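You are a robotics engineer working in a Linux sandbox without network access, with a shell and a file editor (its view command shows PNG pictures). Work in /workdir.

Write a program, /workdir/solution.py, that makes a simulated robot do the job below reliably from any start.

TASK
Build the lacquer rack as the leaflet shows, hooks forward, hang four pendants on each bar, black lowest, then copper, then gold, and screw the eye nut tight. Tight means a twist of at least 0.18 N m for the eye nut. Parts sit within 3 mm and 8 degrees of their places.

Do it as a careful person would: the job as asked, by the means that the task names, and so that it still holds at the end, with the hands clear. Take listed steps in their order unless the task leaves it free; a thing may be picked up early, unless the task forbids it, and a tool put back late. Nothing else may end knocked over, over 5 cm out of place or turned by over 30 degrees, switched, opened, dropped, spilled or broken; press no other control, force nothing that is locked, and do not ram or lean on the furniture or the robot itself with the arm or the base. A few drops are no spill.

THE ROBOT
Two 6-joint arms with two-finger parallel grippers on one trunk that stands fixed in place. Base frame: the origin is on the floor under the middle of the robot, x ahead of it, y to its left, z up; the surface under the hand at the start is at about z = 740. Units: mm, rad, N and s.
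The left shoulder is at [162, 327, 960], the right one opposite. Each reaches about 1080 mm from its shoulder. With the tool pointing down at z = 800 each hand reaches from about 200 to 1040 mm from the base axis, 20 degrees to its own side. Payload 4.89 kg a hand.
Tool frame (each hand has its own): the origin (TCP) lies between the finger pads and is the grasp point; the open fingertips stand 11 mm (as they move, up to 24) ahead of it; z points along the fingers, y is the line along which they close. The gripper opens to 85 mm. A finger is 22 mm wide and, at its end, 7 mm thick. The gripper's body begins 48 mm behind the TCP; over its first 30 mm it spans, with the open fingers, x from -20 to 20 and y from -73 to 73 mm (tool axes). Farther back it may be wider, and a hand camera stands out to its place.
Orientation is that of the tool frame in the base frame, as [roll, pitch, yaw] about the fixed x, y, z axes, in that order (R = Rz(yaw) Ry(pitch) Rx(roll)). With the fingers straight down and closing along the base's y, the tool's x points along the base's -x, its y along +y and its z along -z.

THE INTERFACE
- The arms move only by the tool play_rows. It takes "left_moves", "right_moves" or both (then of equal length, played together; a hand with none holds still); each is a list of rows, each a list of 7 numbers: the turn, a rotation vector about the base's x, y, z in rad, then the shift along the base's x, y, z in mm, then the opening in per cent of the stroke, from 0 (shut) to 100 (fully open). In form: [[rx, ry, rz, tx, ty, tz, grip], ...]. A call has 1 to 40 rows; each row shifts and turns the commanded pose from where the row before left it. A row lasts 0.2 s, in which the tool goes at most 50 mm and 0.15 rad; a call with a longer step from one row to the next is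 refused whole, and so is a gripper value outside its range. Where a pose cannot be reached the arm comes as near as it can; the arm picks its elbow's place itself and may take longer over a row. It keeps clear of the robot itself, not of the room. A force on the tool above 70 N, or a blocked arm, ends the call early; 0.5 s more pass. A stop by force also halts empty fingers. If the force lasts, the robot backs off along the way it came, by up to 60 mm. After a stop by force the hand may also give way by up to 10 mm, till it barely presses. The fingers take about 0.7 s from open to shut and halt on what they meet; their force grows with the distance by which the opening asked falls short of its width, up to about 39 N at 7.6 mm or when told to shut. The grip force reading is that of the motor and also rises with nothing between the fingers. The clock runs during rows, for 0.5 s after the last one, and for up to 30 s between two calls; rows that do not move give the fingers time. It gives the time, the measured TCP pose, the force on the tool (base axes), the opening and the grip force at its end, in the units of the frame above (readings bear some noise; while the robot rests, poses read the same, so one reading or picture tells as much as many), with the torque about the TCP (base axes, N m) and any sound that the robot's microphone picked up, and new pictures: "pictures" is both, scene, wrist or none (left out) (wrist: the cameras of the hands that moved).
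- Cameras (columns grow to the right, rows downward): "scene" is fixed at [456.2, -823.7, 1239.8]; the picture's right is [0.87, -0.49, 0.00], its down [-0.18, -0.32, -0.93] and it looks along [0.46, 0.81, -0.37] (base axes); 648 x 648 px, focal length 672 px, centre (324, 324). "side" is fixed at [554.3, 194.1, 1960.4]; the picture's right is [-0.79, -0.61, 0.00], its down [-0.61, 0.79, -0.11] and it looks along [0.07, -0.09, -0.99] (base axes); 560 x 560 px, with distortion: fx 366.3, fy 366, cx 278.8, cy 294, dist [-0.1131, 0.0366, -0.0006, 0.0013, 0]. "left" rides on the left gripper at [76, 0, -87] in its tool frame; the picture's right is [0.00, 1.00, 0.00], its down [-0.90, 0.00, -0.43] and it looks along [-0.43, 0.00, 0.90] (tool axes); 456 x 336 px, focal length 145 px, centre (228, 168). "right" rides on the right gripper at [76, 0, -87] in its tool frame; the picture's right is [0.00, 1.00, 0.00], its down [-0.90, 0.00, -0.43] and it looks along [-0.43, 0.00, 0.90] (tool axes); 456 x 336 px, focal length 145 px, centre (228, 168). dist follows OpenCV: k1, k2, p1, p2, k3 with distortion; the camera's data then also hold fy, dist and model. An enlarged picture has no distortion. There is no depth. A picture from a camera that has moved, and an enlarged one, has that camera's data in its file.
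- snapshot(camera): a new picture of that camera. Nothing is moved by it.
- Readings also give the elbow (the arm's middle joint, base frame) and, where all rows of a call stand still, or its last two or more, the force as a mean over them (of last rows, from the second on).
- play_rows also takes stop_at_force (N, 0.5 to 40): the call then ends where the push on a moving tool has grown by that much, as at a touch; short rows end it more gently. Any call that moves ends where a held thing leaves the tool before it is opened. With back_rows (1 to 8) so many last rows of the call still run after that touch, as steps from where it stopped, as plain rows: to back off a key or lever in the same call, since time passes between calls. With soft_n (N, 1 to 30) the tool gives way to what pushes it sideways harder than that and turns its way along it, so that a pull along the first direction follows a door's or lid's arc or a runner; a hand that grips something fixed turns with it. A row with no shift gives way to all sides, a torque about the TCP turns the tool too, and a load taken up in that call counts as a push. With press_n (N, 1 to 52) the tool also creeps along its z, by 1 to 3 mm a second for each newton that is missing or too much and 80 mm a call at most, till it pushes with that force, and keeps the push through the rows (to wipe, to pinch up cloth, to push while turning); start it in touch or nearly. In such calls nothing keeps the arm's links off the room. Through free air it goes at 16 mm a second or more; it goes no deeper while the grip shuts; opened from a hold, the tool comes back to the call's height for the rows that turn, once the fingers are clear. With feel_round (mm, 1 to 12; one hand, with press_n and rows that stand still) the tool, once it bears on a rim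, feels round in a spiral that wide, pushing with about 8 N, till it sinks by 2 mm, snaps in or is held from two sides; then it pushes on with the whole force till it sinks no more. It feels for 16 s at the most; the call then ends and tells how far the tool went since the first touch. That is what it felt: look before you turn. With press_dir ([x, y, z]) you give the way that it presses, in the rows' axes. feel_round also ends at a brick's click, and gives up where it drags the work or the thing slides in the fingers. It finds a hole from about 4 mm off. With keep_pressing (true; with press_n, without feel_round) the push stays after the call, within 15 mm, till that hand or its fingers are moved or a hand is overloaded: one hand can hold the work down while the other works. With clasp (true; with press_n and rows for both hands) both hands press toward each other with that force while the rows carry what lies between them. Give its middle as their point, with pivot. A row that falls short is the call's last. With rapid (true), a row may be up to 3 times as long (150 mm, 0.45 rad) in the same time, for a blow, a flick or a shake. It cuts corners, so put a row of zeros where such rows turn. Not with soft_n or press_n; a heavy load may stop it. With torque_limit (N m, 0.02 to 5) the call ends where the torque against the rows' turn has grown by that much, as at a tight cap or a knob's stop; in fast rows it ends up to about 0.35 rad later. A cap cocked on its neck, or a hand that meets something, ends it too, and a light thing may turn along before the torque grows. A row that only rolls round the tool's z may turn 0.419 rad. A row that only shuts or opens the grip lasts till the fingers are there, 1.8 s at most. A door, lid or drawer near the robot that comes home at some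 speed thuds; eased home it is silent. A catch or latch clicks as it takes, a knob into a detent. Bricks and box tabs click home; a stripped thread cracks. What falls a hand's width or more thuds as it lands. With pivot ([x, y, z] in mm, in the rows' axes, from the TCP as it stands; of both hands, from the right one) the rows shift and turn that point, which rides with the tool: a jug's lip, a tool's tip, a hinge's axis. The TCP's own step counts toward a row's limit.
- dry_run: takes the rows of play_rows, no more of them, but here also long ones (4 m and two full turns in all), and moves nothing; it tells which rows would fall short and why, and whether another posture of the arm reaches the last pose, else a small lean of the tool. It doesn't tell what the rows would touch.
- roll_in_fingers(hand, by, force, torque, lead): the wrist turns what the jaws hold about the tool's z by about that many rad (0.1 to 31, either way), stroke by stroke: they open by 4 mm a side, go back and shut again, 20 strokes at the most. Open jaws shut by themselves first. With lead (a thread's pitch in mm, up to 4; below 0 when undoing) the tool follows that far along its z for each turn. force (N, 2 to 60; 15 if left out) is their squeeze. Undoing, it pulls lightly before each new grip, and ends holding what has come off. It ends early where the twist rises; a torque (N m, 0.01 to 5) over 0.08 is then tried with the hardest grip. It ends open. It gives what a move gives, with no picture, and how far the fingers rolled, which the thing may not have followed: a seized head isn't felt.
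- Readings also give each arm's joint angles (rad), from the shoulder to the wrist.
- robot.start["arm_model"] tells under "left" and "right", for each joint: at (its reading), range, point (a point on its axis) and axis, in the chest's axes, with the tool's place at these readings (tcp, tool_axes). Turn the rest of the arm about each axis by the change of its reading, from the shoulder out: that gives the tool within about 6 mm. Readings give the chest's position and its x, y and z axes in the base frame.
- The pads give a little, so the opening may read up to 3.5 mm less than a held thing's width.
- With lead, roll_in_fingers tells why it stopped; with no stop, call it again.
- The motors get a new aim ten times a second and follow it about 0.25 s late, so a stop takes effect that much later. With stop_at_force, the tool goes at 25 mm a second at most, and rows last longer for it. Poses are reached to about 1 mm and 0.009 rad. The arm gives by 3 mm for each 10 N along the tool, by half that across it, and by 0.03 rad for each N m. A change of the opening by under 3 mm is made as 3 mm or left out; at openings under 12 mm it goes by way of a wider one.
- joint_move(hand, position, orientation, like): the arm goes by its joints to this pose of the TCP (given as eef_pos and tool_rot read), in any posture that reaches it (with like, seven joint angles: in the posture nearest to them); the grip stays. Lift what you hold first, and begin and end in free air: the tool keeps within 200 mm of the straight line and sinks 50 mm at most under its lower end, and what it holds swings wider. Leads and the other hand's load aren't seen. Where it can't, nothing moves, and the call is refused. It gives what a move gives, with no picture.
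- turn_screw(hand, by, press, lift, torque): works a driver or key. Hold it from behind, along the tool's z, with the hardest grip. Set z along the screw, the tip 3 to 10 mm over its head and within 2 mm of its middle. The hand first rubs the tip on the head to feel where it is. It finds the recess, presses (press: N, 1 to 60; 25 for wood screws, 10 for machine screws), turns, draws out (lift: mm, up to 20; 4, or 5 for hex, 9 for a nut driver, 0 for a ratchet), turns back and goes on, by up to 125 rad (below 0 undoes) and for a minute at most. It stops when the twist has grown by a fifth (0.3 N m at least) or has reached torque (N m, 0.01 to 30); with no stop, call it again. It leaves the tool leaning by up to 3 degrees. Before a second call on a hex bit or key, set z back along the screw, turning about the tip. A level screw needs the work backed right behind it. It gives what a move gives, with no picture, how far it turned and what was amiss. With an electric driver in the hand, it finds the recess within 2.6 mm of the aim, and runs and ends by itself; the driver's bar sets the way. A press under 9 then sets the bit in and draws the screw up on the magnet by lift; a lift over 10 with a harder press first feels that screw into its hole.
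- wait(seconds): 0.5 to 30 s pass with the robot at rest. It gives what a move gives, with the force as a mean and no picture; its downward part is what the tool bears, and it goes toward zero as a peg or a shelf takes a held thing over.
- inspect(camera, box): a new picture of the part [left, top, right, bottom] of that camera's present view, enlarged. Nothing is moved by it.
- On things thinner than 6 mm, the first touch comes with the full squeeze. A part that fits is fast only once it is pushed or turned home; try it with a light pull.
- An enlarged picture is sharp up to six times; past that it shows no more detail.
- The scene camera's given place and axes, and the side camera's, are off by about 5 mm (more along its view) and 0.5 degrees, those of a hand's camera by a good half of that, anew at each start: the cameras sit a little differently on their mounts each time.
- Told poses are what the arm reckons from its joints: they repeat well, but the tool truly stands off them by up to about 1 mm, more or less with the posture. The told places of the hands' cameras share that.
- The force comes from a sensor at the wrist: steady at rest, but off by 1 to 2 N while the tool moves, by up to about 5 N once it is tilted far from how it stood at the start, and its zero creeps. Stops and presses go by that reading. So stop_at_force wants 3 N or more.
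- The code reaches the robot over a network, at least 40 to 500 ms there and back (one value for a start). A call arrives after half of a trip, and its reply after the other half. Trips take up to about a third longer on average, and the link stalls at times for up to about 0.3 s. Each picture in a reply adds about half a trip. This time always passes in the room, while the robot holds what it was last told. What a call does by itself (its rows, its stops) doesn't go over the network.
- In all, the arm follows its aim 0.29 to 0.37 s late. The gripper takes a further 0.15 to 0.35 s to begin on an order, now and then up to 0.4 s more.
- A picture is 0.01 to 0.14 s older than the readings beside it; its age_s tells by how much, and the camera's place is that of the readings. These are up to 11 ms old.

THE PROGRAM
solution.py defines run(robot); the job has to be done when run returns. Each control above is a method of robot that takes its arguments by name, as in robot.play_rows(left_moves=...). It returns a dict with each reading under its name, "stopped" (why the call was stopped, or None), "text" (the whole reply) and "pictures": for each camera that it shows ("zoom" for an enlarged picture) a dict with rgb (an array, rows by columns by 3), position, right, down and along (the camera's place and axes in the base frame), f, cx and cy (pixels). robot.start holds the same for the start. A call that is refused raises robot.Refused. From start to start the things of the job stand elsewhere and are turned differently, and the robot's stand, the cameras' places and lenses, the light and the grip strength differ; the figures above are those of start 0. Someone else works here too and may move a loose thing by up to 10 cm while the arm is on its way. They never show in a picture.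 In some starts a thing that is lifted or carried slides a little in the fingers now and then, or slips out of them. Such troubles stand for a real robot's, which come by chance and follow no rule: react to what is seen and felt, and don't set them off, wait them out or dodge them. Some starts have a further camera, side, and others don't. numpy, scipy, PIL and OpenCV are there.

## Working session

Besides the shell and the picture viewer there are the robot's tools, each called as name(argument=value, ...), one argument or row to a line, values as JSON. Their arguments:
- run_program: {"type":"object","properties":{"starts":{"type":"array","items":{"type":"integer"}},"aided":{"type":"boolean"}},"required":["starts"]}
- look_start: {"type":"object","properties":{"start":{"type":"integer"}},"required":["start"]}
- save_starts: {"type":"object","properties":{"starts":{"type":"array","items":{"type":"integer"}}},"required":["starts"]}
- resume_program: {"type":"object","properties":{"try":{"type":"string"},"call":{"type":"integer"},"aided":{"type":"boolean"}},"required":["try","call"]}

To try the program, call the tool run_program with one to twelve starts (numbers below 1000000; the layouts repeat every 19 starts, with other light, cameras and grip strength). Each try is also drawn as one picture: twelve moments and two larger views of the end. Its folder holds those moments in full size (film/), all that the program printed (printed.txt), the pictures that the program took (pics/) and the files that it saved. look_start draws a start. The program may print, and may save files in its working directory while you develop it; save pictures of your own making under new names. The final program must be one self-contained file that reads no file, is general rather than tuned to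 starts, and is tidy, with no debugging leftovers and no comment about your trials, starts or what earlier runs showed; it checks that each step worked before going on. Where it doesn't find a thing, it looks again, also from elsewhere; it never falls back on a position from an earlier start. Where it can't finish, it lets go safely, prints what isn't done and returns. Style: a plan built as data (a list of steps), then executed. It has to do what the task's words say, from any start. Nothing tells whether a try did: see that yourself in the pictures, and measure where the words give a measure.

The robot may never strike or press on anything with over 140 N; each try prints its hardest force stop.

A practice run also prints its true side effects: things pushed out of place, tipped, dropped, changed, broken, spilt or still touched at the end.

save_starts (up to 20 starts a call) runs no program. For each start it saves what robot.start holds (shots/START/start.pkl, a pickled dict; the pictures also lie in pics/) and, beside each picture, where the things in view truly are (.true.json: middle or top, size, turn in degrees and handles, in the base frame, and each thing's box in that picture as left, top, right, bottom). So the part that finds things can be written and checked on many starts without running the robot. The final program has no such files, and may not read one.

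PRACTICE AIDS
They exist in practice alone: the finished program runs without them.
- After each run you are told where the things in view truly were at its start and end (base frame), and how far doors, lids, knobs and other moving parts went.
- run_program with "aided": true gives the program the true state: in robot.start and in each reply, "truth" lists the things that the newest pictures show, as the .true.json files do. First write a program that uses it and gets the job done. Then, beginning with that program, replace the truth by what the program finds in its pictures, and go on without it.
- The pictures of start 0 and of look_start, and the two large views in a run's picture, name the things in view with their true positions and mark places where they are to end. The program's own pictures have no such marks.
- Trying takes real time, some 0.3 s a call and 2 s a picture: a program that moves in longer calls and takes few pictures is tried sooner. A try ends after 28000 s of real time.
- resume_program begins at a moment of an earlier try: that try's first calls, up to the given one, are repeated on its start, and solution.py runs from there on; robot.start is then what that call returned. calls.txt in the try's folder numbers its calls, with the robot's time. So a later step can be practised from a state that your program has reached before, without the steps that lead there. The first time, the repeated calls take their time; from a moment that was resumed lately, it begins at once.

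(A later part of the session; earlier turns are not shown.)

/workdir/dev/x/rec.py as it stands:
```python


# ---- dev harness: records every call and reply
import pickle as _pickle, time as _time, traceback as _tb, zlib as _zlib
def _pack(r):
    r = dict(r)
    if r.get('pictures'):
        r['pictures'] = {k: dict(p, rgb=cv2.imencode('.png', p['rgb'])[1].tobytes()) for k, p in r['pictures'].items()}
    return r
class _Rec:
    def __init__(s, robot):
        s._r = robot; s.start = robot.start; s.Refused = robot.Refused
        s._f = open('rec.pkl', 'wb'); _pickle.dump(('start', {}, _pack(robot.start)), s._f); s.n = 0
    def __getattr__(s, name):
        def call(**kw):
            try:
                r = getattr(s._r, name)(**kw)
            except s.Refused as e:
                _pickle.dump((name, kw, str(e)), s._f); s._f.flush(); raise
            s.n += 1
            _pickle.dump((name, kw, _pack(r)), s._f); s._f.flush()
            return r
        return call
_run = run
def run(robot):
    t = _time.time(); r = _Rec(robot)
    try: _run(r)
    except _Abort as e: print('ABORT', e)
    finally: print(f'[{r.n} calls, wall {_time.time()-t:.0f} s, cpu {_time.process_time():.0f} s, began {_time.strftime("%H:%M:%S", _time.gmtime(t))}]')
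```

```bash
cd /workdir && wc -l dev/src/*.py dev/src_ctx5/*.py && cat dev/build.sh && cat dev/src/10_*.py dev/src/20_*.py
```

```text
    16 dev/src/00_head.py
   110 dev/src/10_geometry.py
   168 dev/src/20_shapes.py
   167 dev/src/30_camera.py
   112 dev/src/40_fit.py
   149 dev/src/45_survey.py
   149 dev/src/50_world.py
   148 dev/src/55_space.py
   226 dev/src/60_moves.py
    98 dev/src/70_arm.py
   431 dev/src/80_job.py
    16 dev/src_ctx5/00_head.py
   110 dev/src_ctx5/10_geometry.py
   163 dev/src_ctx5/20_shapes.py
   167 dev/src_ctx5/30_camera.py
   112 dev/src_ctx5/40_fit.py
   116 dev/src_ctx5/45_survey.py
   149 dev/src_ctx5/50_world.py
   148 dev/src_ctx5/55_space.py
   226 dev/src_ctx5/60_moves.py
    98 dev/src_ctx5/70_arm.py
   431 dev/src_ctx5/80_job.py
  3510 total
cd /workdir; if [ "$1" = final ]; then cat dev/src/*.py > solution.py; else cat dev/src/*.py dev/x/trace.py dev/x/rec.py "$@" > solution.py; fi; python3 -c "import ast;ast.parse(open('/workdir/solution.py').read())"; wc -l solution.py
# ---------------------------------------------------------------- geometry

TABLE = 740.0
X, Y, Z = np.eye(3)
HANDS = ("left", "right")
SIDE = {"left": 1.0, "right": -1.0}
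OTHER = {"left": "right", "right": "left"}


def vec(*values):
    return np.array(values, float)


def unit(v):
    return v / np.linalg.norm(v, axis=-1, keepdims=True)


def turn(axis, degrees):
    return Rotation.from_rotvec(np.radians(degrees) * unit(np.asarray(axis, float))).as_matrix()


def angle(a, b):
    """The angle between two directions, in degrees."""
    return float(np.degrees(np.arccos(np.clip(unit(a) @ unit(b), -1, 1))))


def heading(v):
    return float(np.degrees(np.arctan2(v[1], v[0])))


def wrap(degrees):
    return (degrees + 180) % 360 - 180


def tool(yaw=0.0, lean=0.0, roll=0.0):
    """Fingers down and leaning towards the heading `yaw`; with no roll the camera is underneath."""
    return turn(Z, yaw) @ turn(Y, -lean) @ np.diag([-1.0, 1.0, -1.0]) @ turn(Z, roll)


class Pose:
    """A rigid frame. `a @ b` chains two frames and `a @ points` maps points out of the frame."""

    def __init__(self, p=(0, 0, 0), R=None):
        self.p = np.array(p, float)
        self.R = np.eye(3) if R is None else np.array(R, float)

    def __matmul__(self, other):
        if isinstance(other, Pose):
            return Pose(self.p + self.R @ other.p, self.R @ other.R)
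        return np.asarray(other, float) @ self.R.T + self.p

    def __add__(self, shift):
        return Pose(self.p + shift, self.R)

    def inverse(self):
        return Pose(-self.R.T @ self.p, self.R.T)

    def nudged(self, step):
        """Shifted by step[:3] and turned by the rotation vector step[3:], both in outer axes."""
        return Pose(self.p + step[:3], Rotation.from_rotvec(step[3:]).as_matrix() @ self.R)

    def step_to(self, other):
        return np.r_[other.p - self.p, Rotation.from_matrix(other.R @ self.R.T).as_rotvec()]


def flat(x, y, yaw=0.0, z=TABLE):
    return Pose((x, y, z), turn(Z, yaw))


# ---------------------------------------------------------------- the arms

UPPER_ARM, FOREARM, WRIST_SIDE, WRIST_STEP, HAND_LENGTH = 425.0, 392.0, 134.0, 100.0, 242.1
ARM_BASE = {hand: vec(60, 420 * SIDE[hand], 960) for hand in HANDS}
TRUNK_FRONT, TRUNK_SIDE = 150.0, 330.0
JOINT_LOW = vec(-2.85, -1.55, 0.22, -1.05, 0.35, -2.95)
JOINT_HIGH = vec(2.85, 1.85, 2.75, 4.65, 2.79, 2.95)


def arm_posture(hand, pose, slack=0.0):
    """Joint angles and the places of elbow and wrist joints for a tool pose, or None out of reach."""
    mirror = vec(1, -SIDE[hand], 1)
    base = ARM_BASE["right"]
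    along, across = pose.R[:, 2] * mirror, pose.R[:, 0] * mirror
    wrist = pose.p * mirror - HAND_LENGTH * along - base
    radius = math.hypot(wrist[0], wrist[1])
    if radius < 2 * WRIST_SIDE:
        return None
    q1 = math.atan2(wrist[1], wrist[0]) - math.asin(WRIST_SIDE / radius)
    out, side = vec(math.cos(q1), math.sin(q1), 0), vec(-math.sin(q1), math.cos(q1), 0)
    q5 = math.acos(min(1, max(-1, along @ side)))
    pitch = math.atan2(-along @ out, -along[2])
    step = math.cos(pitch) * out - math.sin(pitch) * Z
    knee = wrist - WRIST_STEP * step
    far, high = knee @ out, knee[2]
    bend = (far ** 2 + high ** 2 - UPPER_ARM ** 2 - FOREARM ** 2) / (2 * UPPER_ARM * FOREARM)
    if abs(bend) > 1:
        return None
    q3 = math.acos(bend)
    q2 = math.atan2(far, high) - math.atan2(FOREARM * math.sin(q3), UPPER_ARM + FOREARM * bend)
    q6 = math.atan2(np.cross(step, along) @ across, -step @ across)
    joints = vec(q1, q2, q3, q2 + q3 - pitch, q5, q6)
    if (joints < JOINT_LOW - slack).any() or (joints > JOINT_HIGH + slack).any():
        return None
    elbow = UPPER_ARM * (math.sin(q2) * out + math.cos(q2) * Z)
    return joints, (np.array([elbow, knee - WRIST_SIDE * side, knee, wrist]) + base) * mirror


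def fingertip(gap):
    """How far the fingertips stand ahead of the TCP at an opening."""
    return math.sqrt(57.1 ** 2 - (gap / 2 - 4.9) ** 2) - 32.3


# ---------------------------------------------------------------- shapes

def box(xs, ys, zs):
    return np.array([(x, y, z) for x in xs for y in ys for z in zs], float)


def bevelled(x, y, low, high, bevel):
    """A box round the z axis with its edges taken off."""
    return np.vstack([box((a - x, x - a), (b - y, y - b), (low + c, high - c)) for a, b, c in bevel * (1 - np.eye(3))])


def circle(radius, z=0.0, count=20):
    a = np.arange(count) * 2 * np.pi / count
    return np.c_[radius * np.cos(a), radius * np.sin(a), np.full(count, z)]


def turned(*profile):
    """A body of revolution about z from (radius, height) pairs."""
    return np.vstack([circle(radius, z) for radius, z in profile])


class Piece:
    """A convex body, given by its corners."""

    def __init__(self, corners):
        hull = ConvexHull(corners)
        self.corners = corners[hull.vertices]
        self.faces = corners[hull.simplices]
        self.planes = np.unique(hull.equations.round(4), axis=0)
        # Each edge, with the planes of the two faces that meet in it.
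        face, corner = np.nonzero(hull.neighbors > np.arange(len(hull.neighbors))[:, None])
        self.edges = corners[hull.simplices[face[:, None], (corner[:, None] + (1, 2)) % 3]]
        self.sides = hull.equations[np.c_[face, hull.neighbors[face, corner]]]
        self.middle = (self.corners.min(0) + self.corners.max(0)) / 2
        self.radius = np.linalg.norm(self.corners - self.middle, axis=1).max()

    def distance(self, points):
        """A lower bound of each point's distance from the body, below zero inside it."""
        return (points @ self.planes[:, :3].T + self.planes[:, 3]).max(-1)

    def crosses(self, eye, points, reach):
        """Whether the lines from `eye` to `reach` times as far as each point pass through the body."""
        slope = (points - eye) @ self.planes[:, :3].T
        meet = -(self.planes[:, :3] @ eye + self.planes[:, 3]) / np.where(slope == 0, 1e-12, slope)
        enter = np.where(slope < 0, meet, 0).max(1)
        leave = np.where(slope >= 0, meet, reach).min(1)
        return enter < np.minimum(leave, reach)

    def contour(self, eye):
        """The edges that bound the body as seen from `eye`."""
        facing = self.sides @ np.r_[eye, 1] > 0
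        return self.edges[facing[:, 0] != facing[:, 1]]

    def skin(self, spacing):
        points = []
        for face in self.faces:
            n = int(np.linalg.norm(face - face[[1, 2, 0]], axis=1).max() / spacing * 1.5) + 1
            i, j = np.triu_indices(n + 1)
            points.append(np.c_[i, j - i, n - j] / n @ face)
        return np.vstack(points)


def thin_out(points, spacing):
    return points[np.unique(np.round(points / spacing).astype(int), axis=0, return_index=True)[1]]


class Shape:
    """Convex pieces of one colour, further pieces of other colours, and the rims of through holes."""

    def __init__(self, coloured, other=(), holes=()):
        self.coloured = [Piece(c) for c in coloured]
        self.pieces = self.coloured + [Piece(c) for c in other]
        self.holes = holes
        self.corners = np.vstack([piece.corners for piece in self.pieces])
        self.low = np.array([piece.corners.min(0) for piece in self.pieces])
        self.high = np.array([piece.corners.max(0) for piece in self.pieces])

    def distance(self, points, limit=20.0):
        """A lower bound of the distance to the nearest of the points, told up to a limit."""
        points = points[((points > self.low.min(0) - limit) & (points < self.high.max(0) + limit)).all(1)]
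        for piece, low, high in zip(self.pieces, self.low, self.high):
            if limit <= 0 or not len(points):
                break
            near = points[((points > low - limit) & (points < high + limit)).all(1)]
            if len(near):
                limit = min(limit, piece.distance(near).min())
        return limit

    def skin(self):
        return thin_out(np.vstack([piece.skin(3.0) for piece in self.pieces]), 3.0)

    def hides(self, pose, eye, points, reach=1.0):
        back = pose.inverse()
        eye, points = back @ eye, back @ points
        rays, hidden = unit(points - eye), np.zeros(len(points), bool)
        for piece in self.pieces:
            to_middle = piece.middle - eye
            near = to_middle @ to_middle - (rays @ to_middle) ** 2 < piece.radius ** 2
            if near.any():
                hidden[near] |= piece.crosses(eye, points[near], reach)
        return hidden


# Every part's frame has x forward and z up, as the part sits in the finished rack.
PLATE_TOP, POST_TOP, STUD_TOP = 16.0, 224.0, 238.0
SLEEVE_LENGTH, HUB_HEIGHT = 54.0, 16.0
HOOKS = (-37.5, 37.5, -112.5, 112.5)   # in an order that keeps a bar balanced
HOOK_LINE = ((4, 10), (10, 10), (19, 2.7), (33, 14))
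PENDANT_RADIUS, EYE_HEIGHT = 25.0, 8.0
HUNG = vec(19.8, 0, -10)
SLOTS = np.arange(-90.0, 91, 36)
SLOT_HEIGHT = 30.0
NUT_RADIUS, RING_RADIUS, RING_WIRE, RING_HEIGHT = 13.0, 13.5, 2.65, 28.8


def hook_pieces():
    return [np.vstack([box([x], (y - 2.5, y + 2.5), (z - 1.2, z + 1.2)) for x, z in ends])
            for y in HOOKS for ends in zip(HOOK_LINE, HOOK_LINE[1:])]


def ring_pieces():
    wire = circle(RING_WIRE, count=10) + (0, RING_RADIUS, 0)
    cuts = [wire @ turn(X, a).T + RING_HEIGHT * Z for a in np.arange(-60, 241, 25)]
    return [np.vstack(pair) for pair in zip(cuts, cuts[1:])]


DISC = turned((PENDANT_RADIUS - 0.4, -1.5), (PENDANT_RADIUS - 0.4, 1.5))[:, [2, 0, 1]]
EYE = (circle(1.0, count=12) * (6.6, 8.0, 0))[:, [2, 0, 1]] + EYE_HEIGHT * Z
PLATE = box((-30, 80), (-80, 80), (0.5, PLATE_TOP - 0.5))
STAND = box((-106, 106), (-30, 30), (0, 20))
POST = [np.vstack([box((-4, 4), (-8, 8), (PLATE_TOP, POST_TOP - 7)), box((-3, 3), (-3, 3), [POST_TOP])]),
        turned((3, POST_TOP), (3, STUD_TOP))]
SHAPES = {
    "foot": Shape([PLATE], POST),
    "post": Shape(POST),
    "sleeve": Shape([turned((13, 0), (13, SLEEVE_LENGTH))]),
    "bar": Shape([bevelled(4, 122.5, 3.3, 14.3, 1.2), bevelled(11, 14, 0, HUB_HEIGHT, 0.4)], hook_pieces()),
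    "pendant": Shape([DISC], holes=[EYE]),
    "nut": Shape([turned((NUT_RADIUS, 0), (NUT_RADIUS, 13.3), (9.5, 17))] + ring_pieces()),
    "stand": Shape([STAND]),
    "stocked stand": Shape([STAND], [DISC + (x, 0, SLOT_HEIGHT) for x in SLOTS]),
}


@functools.lru_cache(maxsize=None)
def hand_shape(gap):
    """The gripper with its camera at an opening, in the tool frame."""
    inner, tip = gap / 2, fingertip(gap)
    elbow_y, elbow_z = np.interp(gap, (0, 85), (55.5, 62.0)), np.interp(gap, (0, 42, 85), (-64.0, -75.0, -88.0))
    finger = [
        np.vstack([box((-11, 11), (inner, inner + 7), (tip - 37.5, tip - 3)), box((-8, 8), (inner, inner + 7), [tip])]),
        np.vstack([box((-8, 8), (inner + 7, inner + 10), [tip - 5]), box((-13.5, 13.5), (inner + 2, inner + 15), [tip - 34])]),
        np.vstack([box((-13.5, 13.5), (inner + 2, inner + 15), [tip - 34]),
                   box((-13.5, 13.5), (inner + 2, inner + 32), (tip - 47, tip - 56))]),
        np.vstack([box((-19.5, 19.5), (inner + 2, inner + 14), (tip - 39, tip - 50)), box((-19.5, 19.5), (7, 20), (-72, -84))]),
        np.vstack([box((-13.5, 13.5), (inner + 20, inner + 32), (tip - 47, tip - 56)),
                   box((-13.5, 13.5), (elbow_y - 7, elbow_y + 7), (elbow_z - 7, elbow_z + 7))]),
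        np.vstack([box((-13.5, 13.5), (elbow_y - 7, elbow_y + 7), (elbow_z - 7, elbow_z + 7)),
                   box((-13.5, 13.5), (24, 37), (-77, -91))]),
    ]
    body = [np.vstack([box((-14, 14), (-15, 15), [-48]), box((-30, 30), (-38, 38), (-76, -103))]),
            turned((38.5, -100), (40, -150)),
            box((-56, -30), (-16, 16), (-121, -82))]
    camera = [box((-14, 14), (-15, 15), (-30, -1)) @ turn(Y, -25.5).T + (76, 0, -87), box((30, 90), (-15, 15), (-128, -106))]
    return Shape(finger + [c * (1, -1, 1) for c in finger] + body, camera)
```

```bash
cd /workdir && ls dev/src && cat dev/src/3*.py dev/src/40_*.py
```

```text
00_head.py
10_geometry.py
20_shapes.py
30_camera.py
40_fit.py
45_survey.py
50_world.py
55_space.py
60_moves.py
70_arm.py
80_job.py


# ---------------------------------------------------------------- the hand cameras

PICTURE_SIZE, FOCAL_LENGTH = vec(456, 336), 145.2
NOMINAL_MOUNT = Pose((76.3, 0, -87.1), unit(np.array([[0, 1, 0], [-0.9028, 0, -0.43], [-0.43, 0, 0.9028]])).T)
MOUNT_SPREAD = vec(2.5, 2.5, 2.5, 0.005, 0.005, 0.005)
# Stretches of the open gripper's outline as its camera sees it (one side, tool frame).
GRIPPER_OUTLINE = np.array([
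    [[10.9, 42.47, 7.6], [11.1, 48.11, 7.67]], [[-2.65, 41.91, 9.1], [8.22, 41.66, 8.53]],
    [[-9.09, 41.95, -24.59], [-8.3, 41.57, 3.71]], [[14.12, 46.82, 1.45], [14.15, 46.82, -3.68]],
    [[10.46, 53.24, -8.19], [10.51, 53.27, -24.43]], [[19.78, 16.54, -64.41], [19.57, 29.49, -49.26]],
    [[14.17, 7.9, -50.71], [14.03, 13.88, -50.64]], [[14.05, 1.67, -52.2], [14.21, 6.58, -50.96]],
    [[12.5, 16.03, -52.54], [12.85, 18.78, -54.21]], [[12.7, 19.44, -54.58], [12.44, 21.42, -56.4]]])

RED, YELLOW, LIGHT = range(3)
# A colour is a product of ramps (channel, value that counts for nothing, value that counts in full).
COLOURS = {
    "wood": [(RED, -0.09, -0.05), (RED, 0.10, 0.06), (YELLOW, -0.17, -0.11), (YELLOW, 0.17, 0.11), (LIGHT, -0.9, -0.6)],
    "green": [(RED, -0.2, -0.5), (YELLOW, -0.35, -0.15)],
    "slate": [(RED, -0.08, -0.17), (RED, -0.5, -0.38), (YELLOW, -0.18, -0.32), (YELLOW, -0.75, -0.55), (LIGHT, 0.15, -0.1)],
    "white": [(RED, -0.38, -0.28), (YELLOW, -0.08, -0.22), (YELLOW, -0.65, -0.48), (LIGHT, -0.8, -0.3)],
    "steel": [(RED, -0.5, -0.38), (RED, 0.0, -0.08), (YELLOW, -0.05, -0.18)],
    "gold": [(RED, -0.25, -0.12), (RED, 0.3, 0.17), (YELLOW, 0.08, 0.3)],
    "copper": [(RED, 0.12, 0.3)],
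    "black": [(LIGHT, -0.75, -1.15), (RED, 0.25, 0.12), (YELLOW, 0.2, 0.05)],
    "brown": [(RED, -0.06, 0.02), (YELLOW, -0.35, -0.2), (LIGHT, -0.3, -0.6)],
}


def sample(image, pixels):
    """The image between its pixels; `pixels` has any shape that ends in (column, row)."""
    spots = pixels.reshape(-1, 2).astype(np.float32)
    rows = np.resize(spots, (len(spots) // 1024 + 1, 1024, 2))
    values = cv2.remap(image, rows, None, cv2.INTER_LINEAR, borderMode=cv2.BORDER_REPLICATE)
    return values.reshape(-1, *image.shape[2:])[:len(spots)].reshape(*pixels.shape[:-1], *image.shape[2:])


def ramp(value, low, high):
    return np.clip((value - low) / (high - low), 0, 1)


@functools.lru_cache(maxsize=None)
def scatter(dimensions, count):
    """Evenly spread points in a ball of radius 2.5, the first at its middle."""
    points = qmc.Halton(dimensions, scramble=False).random(count * 2 ** max(dimensions - 2, 1)) * 2 - 1
    return 2.5 * np.vstack([np.zeros(dimensions), points[np.linalg.norm(points, axis=1) < 1][:count]])


def log_colours(rgb):
    """Redness, yellowness and brightness, as logarithms."""
    red, green, blue = np.log(np.moveaxis(rgb, -1, 0) + 5)
    return np.stack([red - green, green - blue, (red + green + blue) / 3], -1)


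class View:
    """One picture of a hand camera, with the camera's frame and the hand that stands in its way."""

    def __init__(self, picture, camera, hand_pose=None, gap=85, bench=None):
        self.rgb = cv2.GaussianBlur(picture["rgb"].astype(np.float32), (0, 0), 0.6)
        self.focal = picture["f"]
        self.centre = vec(picture["cx"], picture["cy"]) - 0.5
        self.camera, self.hand_pose, self.hand, self.bench = camera, hand_pose, hand_shape(round(gap)), bench
        self.masks = {}

    def project(self, points):
        local = (points - self.camera.p) @ self.camera.R
        return local[..., :2] / np.maximum(local[..., 2:], 1e-3) * self.focal + self.centre

    def frames(self, pixels, border=1.0):
        return ((pixels >= border) & (pixels <= PICTURE_SIZE - 1 - border)).all(-1)

    def behind_hand(self, points):
        back = self.hand_pose.inverse()
        eye, points = back @ self.camera.p, back @ points
        return np.any([piece.crosses(eye, points, 0.99) for piece in self.hand.coloured], 0)

    def tint(self):
        """Each pixel's colour against that of the bare bench."""
        colours = log_colours(self.rgb) - self.bench.astype(np.float32)
        glare = self.rgb[..., :2] > 243
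        colours[..., :2] = np.where(glare & (self.rgb[..., 2:] < 225), np.maximum(colours[..., :2], 0), colours[..., :2])
        wood = (np.abs(colours) < (0.06, 0.12, 0.8)).all(-1)
        if wood.mean() > 0.1:
            colours[..., 2] -= np.median(colours[wood, 2])
        return colours

    def likeness(self, colour):
        """How much each pixel looks like a colour, from 0 to 1."""
        if colour not in self.masks:
            mask = np.ones(self.rgb.shape[:2], np.float32)
            for channel, none, full in COLOURS[colour]:
                mask *= ramp(self.tint[..., channel], none, full)
            self.masks[colour] = mask
        return self.masks[colour]

    def silhouette(self, bodies, grow):
        """A mask of convex bodies, each given by its corners, grown by some pixels."""
        mask = np.zeros(self.rgb.shape[:2], np.float32)
        for corners in bodies:
            if ((corners - self.camera.p) @ self.camera.R[:, 2]).min() > 1:
                pixels = np.clip(self.project(corners), -9000, 9000)
                cv2.fillConvexPoly(mask, cv2.convexHull(pixels.round().astype(np.int32)), 1.0)
        return cv2.dilate(mask, np.ones((2 * grow + 1, 2 * grow + 1), np.uint8))

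    def depths(self, points):
        """For each pixel, the distance of the farthest of some points near it, or zero."""
        pixels, picture = self.project(points), np.zeros(self.rgb.shape[:2], np.float32)
        inside = self.frames(pixels)
        np.maximum.at(picture, tuple(np.rint(pixels[inside]).astype(int).T[::-1]), np.linalg.norm(points[inside] - self.camera.p, axis=1))
        return cv2.dilate(picture, np.ones((9, 9), np.uint8))

    def hand_mask(self):
        return self.silhouette([self.hand_pose @ piece.corners for piece in self.hand.coloured], 2)

    def shows(self, points):
        """Pixels of far points, and whether each is in the picture and clear of the hand."""
        pixels = self.project(points)
        return pixels, self.frames(pixels) & (sample(self.hand_mask, pixels) < 0.5)


def calibrate_mount(picture):
    """The camera's place on the hand, from the outline of the open gripper, and the share of it that was seen."""
    points, tangents = [], []
    for mirror in (1, -1):
        for a, b in GRIPPER_OUTLINE * (1, mirror, 1):
            n = max(3, int(np.linalg.norm(b - a) / 1.5))
            points.append(a + (np.arange(n)[:, None] + 0.5) / n * (b - a))
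            tangents.append(np.tile(unit(b - a) * mirror, (n, 1)))
    points, tangents = np.vstack(points), np.vstack(tangents)
    view = View(picture, NOMINAL_MOUNT)
    grey = view.rgb.mean(2)
    normals = unit(view.project(points + 0.01 * tangents) - view.project(points))[:, ::-1] * (1, -1)

    def project(offset):
        """The outline's pixels; the seventh number widens it, as blur and exposure do."""
        view.camera = NOMINAL_MOUNT.nudged(offset[:6] * MOUNT_SPREAD)
        return view.project(points) + 0.3 * offset[6] * normals

    def contrast(offset, width):
        pixels = project(offset)
        outside, inside = sample(grey, pixels + width * normals), sample(grey, pixels - width * normals)
        return np.minimum((outside - inside) / (outside + inside + 20), 0.35).mean()

    offset = np.zeros(7)
    for spread, width in ((1.3, 7), (0.3, 3)):
        trials = offset + spread * scatter(3, 1200) @ np.eye(3, 7)
        offset = max(trials, key=lambda trial: contrast(trial, width))
    for reach in (6, 4, 2.5, 2, 1.5):
        pixels = project(offset)
        steps = np.arange(-reach - 1, reach + 1.01, 0.25)
        profile = sample(grey, pixels[:, None] + steps[:, None] * normals[:, None])
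        rise, steps = profile[:, 8:] - profile[:, :-8], steps[4:-4]
        strength = rise / (profile[:, 8:] + profile[:, :-8] + 20)
        rise = rise * (np.abs(steps - steps[strength.argmax(1), None]) <= 1.51)
        peak = np.maximum(rise - rise.max(1, keepdims=True) / 2, 0)
        edges = pixels + normals * (peak @ steps / (peak.sum(1) + 1e-9))[:, None]
        trust = ramp(strength.max(1), 0.05, 0.18)
        for _ in range(4):
            miss, *others = [((project(offset + d) - edges) * normals).sum(1) for d in 1e-3 * np.eye(8, 7, -1)]
            slopes = (np.array(others) - miss).T / 1e-3
            weights = trust / (1 + (3 * miss / reach) ** 2) ** 2 * (2 / reach) ** 2
            offset = offset - np.linalg.solve(slopes.T @ (slopes * weights[:, None]) + np.eye(7),
                                              slopes.T @ (weights * miss) + offset)
    return NOMINAL_MOUNT.nudged(offset[:6] * MOUNT_SPREAD), float(np.mean(trust * (np.abs(miss) < 1)))


# ---------------------------------------------------------------- fitting a shape to pictures

OPPONENT = np.array([[0.33, 0.33, 0.33], [1.6, -1.6, 0], [0.5, 0.9, -1.4]], np.float32)


def freedoms(frame=None, **spread):
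    """Ways in which a pose may be off, as rows (shift, turn): x, y, z in mm and rx, ry, rz in degrees."""
    axes = np.eye(3) if frame is None else frame
    rows = [np.r_[size * axes[:, "xyz".index(name)], 0, 0, 0] if len(name) == 1 else
            np.r_[0, 0, 0, np.radians(size) * axes[:, "xyz".index(name[1])]] for name, size in spread.items()]
    return np.array(rows)


def outline(shape, pose, view, others=()):
    """The visible outline: its points, their outward normals in the picture, and which are of the shape's colour."""
    eye = pose.inverse() @ view.camera.p
    loops = [(piece.contour(eye), piece.middle, 1, piece in shape.coloured) for piece in shape.pieces]
    loops += [(np.stack([rim, np.roll(rim, 1, 0)], 1), rim.mean(0), -1, True) for rim in shape.holes]
    found = []
    for edges, middle, outward, coloured in loops:
        if not len(edges):
            continue
        ends = np.clip(view.project(pose @ edges), -600, 1000)
        run = np.r_[0, np.cumsum(np.linalg.norm(ends[:, 1] - ends[:, 0], axis=1) + 1e-6)]
        spacing = max(2.0, run[-1] / 220)
        where = np.interp(np.arange(spacing / 2, run[-1], spacing), run, np.arange(len(run)))
        a, b = edges[where.astype(int)].transpose(1, 0, 2)
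        normal = unit(np.cross(b - a, a - eye))
        normal *= outward * np.sign(((a - middle) * normal).sum(1))[:, None]
        found.append(np.c_[a + (where % 1)[:, None] * (b - a), normal, np.full((len(a), 2), (coloured, outward))])
    found = np.vstack(found)
    found = found[view.frames(view.project(pose @ found[:, :3]), 3)]
    points, normals = pose @ found[:, :3], found[:, 3:6] @ pose.R.T
    beside = points + 0.4 * normals
    hidden = shape.hides(pose, view.camera.p, beside, 10.0) & (found[:, 7] > 0) | view.behind_hand(beside)
    for other, place in others:
        hidden |= other.hides(place, view.camera.p, beside, 0.99)
    return points[~hidden], unit(normals @ view.camera.R[:, :2])[~hidden], found[~hidden, 6] > 0


def edge_profile(view, colour, points, normals, coloured, steps):
    """The strength of colour edges along each normal, and how well each suits the rim of that colour."""
    lines = view.project(points)[:, None] + steps[:, None] * normals[:, None]
    shift = normals[:, None]
    strength = np.linalg.norm((sample(view.rgb, lines + shift) - sample(view.rgb, lines - shift)) @ OPPONENT.T, axis=-1)
    strength /= (sample(view.rgb, lines + 4 * shift) + sample(view.rgb, lines - 4 * shift)).mean(-1) / 2 + 15
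    inside, outside = (sample(view.likeness(colour), lines + side * shift) for side in (-1.5, 2.0))
    suits = np.where(coloured[:, None], (0.2 + 0.8 * inside) * (1 - 0.6 * outside), 0.6)
    return strength, suits * ramp(strength, 0.04, 0.22) * view.frames(lines)


@dataclass
class Fit:
    pose: Pose
    match: float = 0.0   # how much of the outline of the shape's colour lies on suitable edges
    extra: float = 0.0   # the same for the other pieces
    count: int = 0       # how many points of the outline were in view

    @property
    def score(self):
        return self.match + self.extra / 2


def fit(shape, colour, pose, views, free, others=()):
    """Moves a pose within its freedoms till the shape's outline lies on the edges in the views."""
    start, offset, result = pose, np.zeros(len(free)), Fit(pose)
    for scale in (1.0, 0.45, 0.2, 0.08, 0, 0):
        pose, rows = start.nudged(offset @ free), []
        for view in views:
            points, normals, coloured = outline(shape, pose, view, others)
            if coloured.sum() >= 8:
                moved = points + 0.01 * (free[:, None, :3] + np.cross(free[:, None, 3:], points - pose.p))
                slopes = ((view.project(moved) - view.project(points)) * normals).sum(-1).T / 0.01
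                rows.append((view, points, normals, coloured, slopes))
        if not rows:
            return Fit(start)
        if scale:
            trials = scale * scatter(len(free), 700)
            score = np.zeros(len(trials))
            for view, points, normals, coloured, slopes in rows:
                swing = scale * np.linalg.norm(slopes, axis=1)
                reach = int(min(2.5 * swing.max(), 150)) + 2
                _, table = edge_profile(view, colour, points, normals, coloured, np.arange(-reach, reach + 1.0))
                slack = 0.08 * len(free) * np.median(swing)
                table = ndimage.maximum_filter1d(table, 2 * int(slack / 2) + 1)
                table = ndimage.gaussian_filter1d(table, 0.5 + slack / 2)
                index = np.clip(np.rint(slopes @ trials.T).astype(int) + reach, 0, 2 * reach)
                score += np.take_along_axis(table, index, 1).sum(0)
            offset = offset + trials[np.argmax(score * (1 - 0.01 * ((offset + trials) ** 2).sum(1)))]
            continue
        steps, gathered = np.arange(-3, 3.01, 0.25), []
        for view, points, normals, coloured, slopes in rows:
            strength, table = edge_profile(view, colour, points, normals, coloured, steps)
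            best = np.argmax(table * np.sqrt(strength) * np.exp(-steps ** 2 / 12), 1)
            strength = strength * (np.abs(steps - steps[best, None]) <= 1.01)
            peak = np.maximum(strength - 0.7 * strength.max(1, keepdims=True), 0)
            gathered.append(np.c_[peak @ steps / (peak.sum(1) + 1e-9), table[np.arange(len(best)), best], coloured, slopes])
        miss, trust, coloured, slopes = np.split(np.vstack(gathered), (1, 2, 3), 1)
        # One more unknown widens the whole outline, as blur and exposure do.
        slopes, step = np.c_[slopes, np.ones(len(slopes))], np.zeros(len(free) + 1)
        for _ in range(4):
            left = miss[:, 0] - slopes @ step
            weights = trust[:, 0] / (1 + (left / 1.5) ** 2) ** 2 * min(1, 60 / len(left))
            step += np.linalg.solve(slopes.T @ (slopes * weights[:, None]) + np.eye(len(step)),
                                    slopes.T @ (weights * left) - np.r_[offset, 0] - step)
        offset = offset + step[:-1]
        hits, coloured = trust[:, 0] * ramp(np.abs(left), 2.5, 1.0), coloured[:, 0] > 0
        result = Fit(start.nudged(offset @ free), hits[coloured].mean(),
                     hits[~coloured].sum() / (np.sum(~coloured) + 5) / 0.6, int(coloured.sum()))
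    return result
```

```bash
cd /workdir && cat dev/src/00_head.py dev/src/45_survey.py dev/src/50_world.py
```

```text
"""Builds the lacquer rack."""
import collections
import contextlib
import functools
import heapq
import itertools
import math
from dataclasses import dataclass, replace

import cv2
import numpy as np
from scipy import ndimage
from scipy.spatial import ConvexHull, cKDTree
from scipy.spatial.transform import Rotation
from scipy.stats import qmc



# ---------------------------------------------------------------- finding things on the bench

CELL = 2.5
BENCH = np.stack(np.meshgrid(np.arange(200, 1200, CELL), np.arange(-660, 660, CELL), [TABLE], indexing="ij"), -1)[:, :, 0]


@dataclass
class Rest:
    """A way in which a kind of thing lies."""
    pose: Pose            # the thing's frame when its middle is over the origin, at yaw zero
    yaw_step: float       # how finely its top view must be turned to find it
    twins: tuple = (0,)   # turns that give nearly the same top view
    level: bool = True    # whether it needs nothing to lean on


def leaning(slope):
    return Rest(Pose((0, 0, 1.5 + PENDANT_RADIUS * math.sin(math.radians(slope))), turn(Y, slope - 90)), 30, (0, 180), False)


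# The first rest of each kind is the one in which it is laid out.
RESTS = {
    "stocked stand": [Rest(Pose(), 6)],
    "foot": [Rest(Pose((-25, 0, 0)), 6, (0, 180))],
    "bar": [Rest(pose, 3, (0, 180)) for pose in (Pose(), Pose((8, 0, 11), turn(Y, -90)), Pose(HUB_HEIGHT * Z, turn(X, 180)))],
    "sleeve": [Rest(Pose(), 360), Rest(Pose((-27, 0, 13), turn(Y, 90)), 15)],
    "nut": [Rest(Pose((-17, 0, 16.5), turn(Y, 108.6)), 30, tuple(range(0, 360, 45))), Rest(Pose(), 360, (0, 45, 90, 135))],
    "pendant": [Rest(Pose(1.5 * Z, turn(Y, -90)), 360), leaning(35), leaning(70)],
}
ROUND_AXIS = {"pendant": "x", "nut": "z"}
PENDANT_TINTS = {"black": (0.03, -0.15, -1.75), "copper": (0.53, 0.27, -0.85), "gold": (0.11, 0.62, -0.68)}


def bench_colour(views):
    """The commonest colour that a camera sees in the bench's plane."""
    seen = []
    for view in views:
        pixels, shown = view.shows(BENCH[100:320:4, 80:-80:4].reshape(-1, 3))
        seen.append(log_colours(sample(view.rgb, pixels[shown])))
    seen = np.vstack(seen)
    seen = seen[(seen[:, RED] > 0.03) & (seen[:, YELLOW] > 0.15)]
    near = (np.abs(seen - np.median(seen, 0)) < (0.08, 0.15, 1.0)).all(1)
    return np.median(seen[near], 0)


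def top_view(views, colours, height, others=()):
    """How much the bench looks like these colours from above, at a height over it, past some known things."""
    points = BENCH + height * Z
    bodies = [pose @ piece.corners for shape, pose in others for piece in shape.coloured]
    bodies = [body for body in bodies if body[:, 2].max() > TABLE + height + 3]
    total, weight = np.zeros((2, *BENCH.shape[:2]), np.float32)
    for view in views:
        pixels, shown = view.shows(points)
        steep = shown * (1 - sample(view.silhouette(bodies, 1), pixels)) * np.abs(unit(points - view.camera.p)[..., 2]) ** 4
        total += steep * sample(np.max([view.likeness(colour) for colour in colours], 0), pixels)
        weight += steep
    return total / (weight + 0.02)


def likely_places(views, kind, colour, rest, area, count, others=()):
    """The places (strength, x, y, yaw) within an area where the top view looks most like a thing at rest."""
    bodies = [rest.pose @ piece.corners for piece in SHAPES[kind].coloured]
    corners, colours = np.vstack(bodies), [colour, *PENDANT_TINTS] if kind == "stocked stand" else [colour]
    picture = top_view(views, colours, (corners[:, 2].max() + corners[:, 2].min()) / 2, others)
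    half = int(np.linalg.norm(corners[:, :2], axis=1).max() / CELL) + 8
    yaws, scores = np.arange(0, 180, rest.yaw_step), []
    for yaw in yaws:
        stamp = np.zeros((2 * half + 1, 2 * half + 1), np.uint8)
        for body in bodies:
            cells = (body @ turn(Z, yaw).T)[:, 1::-1] / CELL + half
            cv2.fillConvexPoly(stamp, cv2.convexHull((cells * 16).astype(np.int32)), 1, shift=4)
        away = ndimage.distance_transform_edt(stamp == 0)
        around = (away > 2) & (away < 7)
        scores.append(cv2.filter2D(picture, -1, stamp / stamp.sum() - around / around.sum()))
    best = np.max(scores, 0) * area
    peaks = np.argwhere((best == ndimage.maximum_filter(best, 11)) & (best > 0.08))
    peaks = sorted(map(tuple, peaks), key=lambda cell: -best[cell])[:count]
    return [(best[cell], *BENCH[cell][:2], yaws[np.argmax([score[cell] for score in scores])]) for cell in peaks]


def nearest_views(views, place):
    """The four views that show a place best from above."""
    views = [view for view in views if view.frames(view.project(place), -20) and unit(view.camera.p - place)[2] > 0.5]
    return sorted(views, key=lambda view: np.linalg.norm(view.camera.p - place) / view.focal)[:4]


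def resting_freedoms(kind, pose, spread, tilted=False):
    """The ways in which a thing that rests may be off by about `spread` mm."""
    swing = np.degrees(spread / np.linalg.norm(SHAPES[kind].corners @ pose.R[:2].T, axis=1).max())
    free = [freedoms(x=spread, y=spread)]
    if kind != "sleeve" or abs(pose.R[2, 2]) < 0.9:
        free.append(freedoms(rz=swing))
    if kind == "nut" and pose.R[2, 2] < 0.9:
        free.append(freedoms(pose.R, rz=8))
    if tilted:
        free += [freedoms(z=spread), freedoms(pose.R, rx=swing, ry=2 * spread, rz=swing)]
    return np.vstack(free)


def search(views, kind, colour, area, count, others, rests, tilted=False):
    """Fits of the things of a kind that the views show within an area, the best first."""
    found, distinct = [], []
    for rest in rests:
        for _, x, y, yaw in likely_places(views, kind, colour, rest, area, count, others):
            seeing = nearest_views(views, vec(x, y, TABLE + 15))
            for pose in (flat(x, y, yaw + twin) @ rest.pose for twin in rest.twins):
                found.append(fit(SHAPES[kind], colour, pose, seeing, resting_freedoms(kind, pose, 4.0, tilted), others))
    for one in sorted(found, key=lambda one: -one.score):
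        skin = one.pose @ SHAPES[kind].skin
        if tilted or all(SHAPES[kind].distance(other.pose.inverse() @ skin) > 0 for other in distinct):
            distinct.append(one)
    return distinct


def best_spin(views, kind, colour, pose, free, others):
    """The best fit of a thing whose turn about its own round axis isn't known."""
    if kind not in ROUND_AXIS:
        return fit(SHAPES[kind], colour, pose, views, free, others)
    axis = ROUND_AXIS[kind]
    free = np.vstack([free, freedoms(pose.R, **{"r" + axis: 8})])
    spins = [Pose(R=turn(np.eye(3)["xyz".index(axis)], spin)) for spin in range(0, 360, 30)]
    return max((fit(SHAPES[kind], colour, pose @ spin, views, free, others) for spin in spins), key=lambda one: one.score)


def search_fallen(views, kind, colour, area, others):
    """The best fit of a thing that may lie any way up, on the bench or on something low."""
    rests = [replace(rest, pose=rest.pose + lift * Z) for rest in RESTS[kind] for lift in (0, 9, 18)]
    found = [best_spin(views, kind, colour, one.pose, resting_freedoms(kind, one.pose, 1.2, True), others)
             for one in search(views, kind, colour, area, 2, others, rests, True)[:3]]
    return max(found, key=lambda one: one.score, default=Fit(Pose()))


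def pendant_colour(views, pose):
    """The colour of the pendant that stands in a slot, or None if none is seen there."""
    face = np.array([(0, y, z) for y in (-19, -15, -11, 11, 15, 19) for z in range(0, 17, 4) if math.hypot(y, z) < 22])
    seen = [np.zeros((0, 3))]
    for view in views:
        ray = unit(pose.inverse() @ view.camera.p)
        if abs(ray[0]) > 0.2 and ray[2] > 0.6:
            pixels, shown = view.shows(pose @ face)
            shown &= ~SHAPES["pendant"].hides(pose @ Pose(36 * np.sign(ray[0]) * X), view.camera.p, pose @ face)
            seen.append(sample(view.tint, pixels[shown]))
    seen = np.vstack(seen)
    if len(seen) < 10:
        return None
    misses = {colour: np.linalg.norm((np.median(seen, 0) - tint) * (1, 0.7, 0.35)) for colour, tint in PENDANT_TINTS.items()}
    colour = min(misses, key=misses.get)
    return colour if misses[colour] < 0.27 else None


# ---------------------------------------------------------------- what is on the bench

KIT = (("foot", "slate", 1), ("bar", "green", 3), ("sleeve", "white", 3), ("nut", "gold", 1),
       ("pendant", "black", 4), ("pendant", "copper", 4), ("pendant", "gold", 4))
GOOD_MATCH = 0.6
SITE_A, SITE_B, SITE_C = 255, 470, 30
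FLOOR, LEVELS = BENCH[::3, ::3], np.arange(0, 330, 3 * CELL)
# What the work needs of the bench round the foot and round a stand, each in its own frame.
WORK_AREA = box((-50, 105), (-150, 150), (0, 60))
STAND_AREA = box((-125, 125), (-55, 55), (0, 20))


@dataclass(eq=False)
class Thing:
    kind: str
    colour: str
    pose: Pose
    seat: Pose = None   # its place in the foot's frame, once it is a part of the rack

    @property
    def shape(self):
        return SHAPES[self.kind]

    @property
    def name(self):
        return f"{self.colour} pendant" if self.kind == "pendant" else self.kind


def overlap(a, b):
    return (np.linalg.norm(a.pose.p - b.pose.p) < 300
            and a.shape.distance(a.pose.inverse() @ (b.pose @ b.shape.skin), 1.0) < -1.0)


def carve(views, things):
    """Which cells of the space over the floor plan the clutter may fill.

    It ends where a view sees through to bare wood or to a known thing. It is tall only where the views agree
    on its colour, or where it is broad and reaches out of the pictures."""
    space = FLOOR[:, :, None] + LEVELS[:, None] * Z
    skins = np.vstack([thing.pose @ thing.shape.skin for thing in things] + [np.zeros((0, 3))])
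    solid, seen = np.ones(space.shape[:3], bool), np.zeros(space.shape[:3], int)
    from_above, from_anywhere = np.full((2, *space.shape[:3], 4), -9, np.float32)
    for view in views:
        known = view.depths(skins)
        clear = cv2.medianBlur(((view.likeness("wood") > 0.4) | (known > 0)).astype(np.float32), 3)
        clear = cv2.erode(clear, np.ones((3, 3), np.uint8))
        hues = cv2.erode(np.dstack([view.tint[..., :2], -view.tint[..., :2]]), np.ones((5, 5), np.uint8))
        (pixels, shown), rays = view.shows(space), space - view.camera.p
        depth, steep = np.linalg.norm(rays, axis=-1), unit(rays)[..., 2] < -0.55
        hidden = sample(cv2.dilate(known, np.ones((3, 3), np.uint8)), np.rint(pixels))
        shown &= (steep | (LEVELS < 200)) & ((hidden == 0) | (depth < hidden + 25))
        solid[shown] &= sample(clear, pixels[shown]) < 0.5
        for bounds, chosen in ((from_above, shown & steep), (from_anywhere, shown)):
            bounds[chosen] = np.maximum(bounds[chosen], sample(hues, pixels[chosen]))
        seen += shown & steep
    clash_above, clash = ((bounds[..., :2] + bounds[..., 2:]).max(-1) > 0.2 for bounds in (from_above, from_anywhere))
    tops = solid[..., :1] * solid * (LEVELS + LEVELS[1])
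    agreed = (tops * np.logical_and.accumulate(solid & ((seen >= 2) & ~clash | (LEVELS < 70)), 2)).max(2)
    unseen = (tops * ~np.logical_or.accumulate(clash_above & (LEVELS > 110), 2)).max(2)
    broad = ndimage.grey_opening(unseen * (unseen > 115), 11, mode="nearest")
    return solid & (LEVELS < np.maximum(agreed, broad)[..., None])


class World:
    """The things of the job, the clutter round them and the free bench between."""

    def __init__(self):
        self.things, self.clutter, self.elbow_room = [], np.zeros((0, 3)), None

    def all(self, kind):
        return [thing for thing in self.things if thing.kind == kind]

    @property
    def foot(self):
        return self.all("foot")[0]

    @property
    def rack(self):
        return [thing for thing in self.things if thing.seat]

    @property
    def loose(self):
        return [thing for thing in self.things if not thing.seat and thing.kind not in ("foot", "stand")]

    def count(self, kind, colour):
        return sum(thing.colour == colour for thing in self.all(kind))

    def lacking(self):
        return [f"{colour} {kind}" for kind, colour, count in KIT if self.count(kind, colour) < count]

    def free_round(self, points):
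        """How far the bench is free of clutter round each point."""
        return ndimage.map_coordinates(self.elbow_room, ((points - FLOOR[0, 0])[:, :2] / (3 * CELL)).T, order=0)

    @property
    def site(self):
        """Where the rack is built: before the stands, where both hands reach its top. The foot keeps its heading."""
        if self.foot.seat:
            return self.foot.pose
        x, y, _ = np.mean([stand.pose.p for stand in self.all("stand")], 0)
        middle = vec(max(x - SITE_A, SITE_B) - SITE_C * self.foot.pose.R[0, 0], np.clip(y, -130, 130), TABLE)
        sites = [Pose(middle + (dx, dy, 0), self.foot.pose.R) for dx in (0, 20, 40) for dy in (0, -30, 30)]
        return max(sites, key=lambda site: min(self.free_round(site @ WORK_AREA).min(), 15))

    @property
    def work_space(self):
        """The room that the rack needs at its site, and the foot on its way there."""
        return Shape([self.site @ WORK_AREA, np.vstack([pose @ (PLATE * (1, 1, 3)) for pose in (self.foot.pose, self.site)])])

    def shift_rack(self, pose):
        """Gives the foot a new pose, and all that sits on it too."""
        change = pose @ self.foot.pose.inverse()
        for thing in {self.foot, *self.rack}:
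            thing.pose = change @ thing.pose

    def around(self, thing):
        """The shapes and poses of the things that may hide a thing."""
        return [(other.shape, other.pose) for other in self.things
                if other is not thing and np.linalg.norm(other.pose.p[:2] - thing.pose.p[:2]) < 260]

    def add(self, thing):
        if not any(overlap(other, thing) for other in self.things):
            self.things.append(thing)

    def read(self, views):
        """Finds all that is not a part of the rack yet."""
        self.things = self.rack
        rack = [(thing.shape, thing.pose) for thing in self.things]
        wood = ndimage.binary_opening(top_view(views, ["wood"], 0) > 0.5, np.ones((9, 9)))
        area = ndimage.binary_closing(np.logical_or.accumulate(wood, 0), np.ones((1, 61)), border_value=1)
        for stand in search(views, "stocked stand", "brown", area, 4, rack)[:2]:
            if stand.score > GOOD_MATCH:
                self.things.append(Thing("stand", "brown", stand.pose))
                for x in SLOTS:
                    pose = stand.pose @ Pose((x, 0, SLOT_HEIGHT))
                    if colour := pendant_colour(views, pose):
                        self.things.append(Thing("pendant", colour, pose))
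        for kind, colour, count in KIT:
            for found in search(views, kind, colour, area, 4 * count, rack) if self.count(kind, colour) < count else ():
                if found.match > GOOD_MATCH and self.count(kind, colour) < count:
                    self.add(Thing(kind, colour, found.pose))
        area = ndimage.binary_erosion(area[::3, ::3], iterations=2, border_value=1)
        solid = carve(views, self.things) & area[..., None]
        self.elbow_room = ndimage.distance_transform_edt(area & ~solid[..., 0]) * 3 * CELL
        solid = ndimage.maximum_filter(solid, (2, 2, 1))
        cells = np.argwhere(solid & ~ndimage.binary_erosion(solid, border_value=1))
        self.clutter = FLOOR[0, 0] + cells * 3 * CELL - (CELL, CELL, 0)
```

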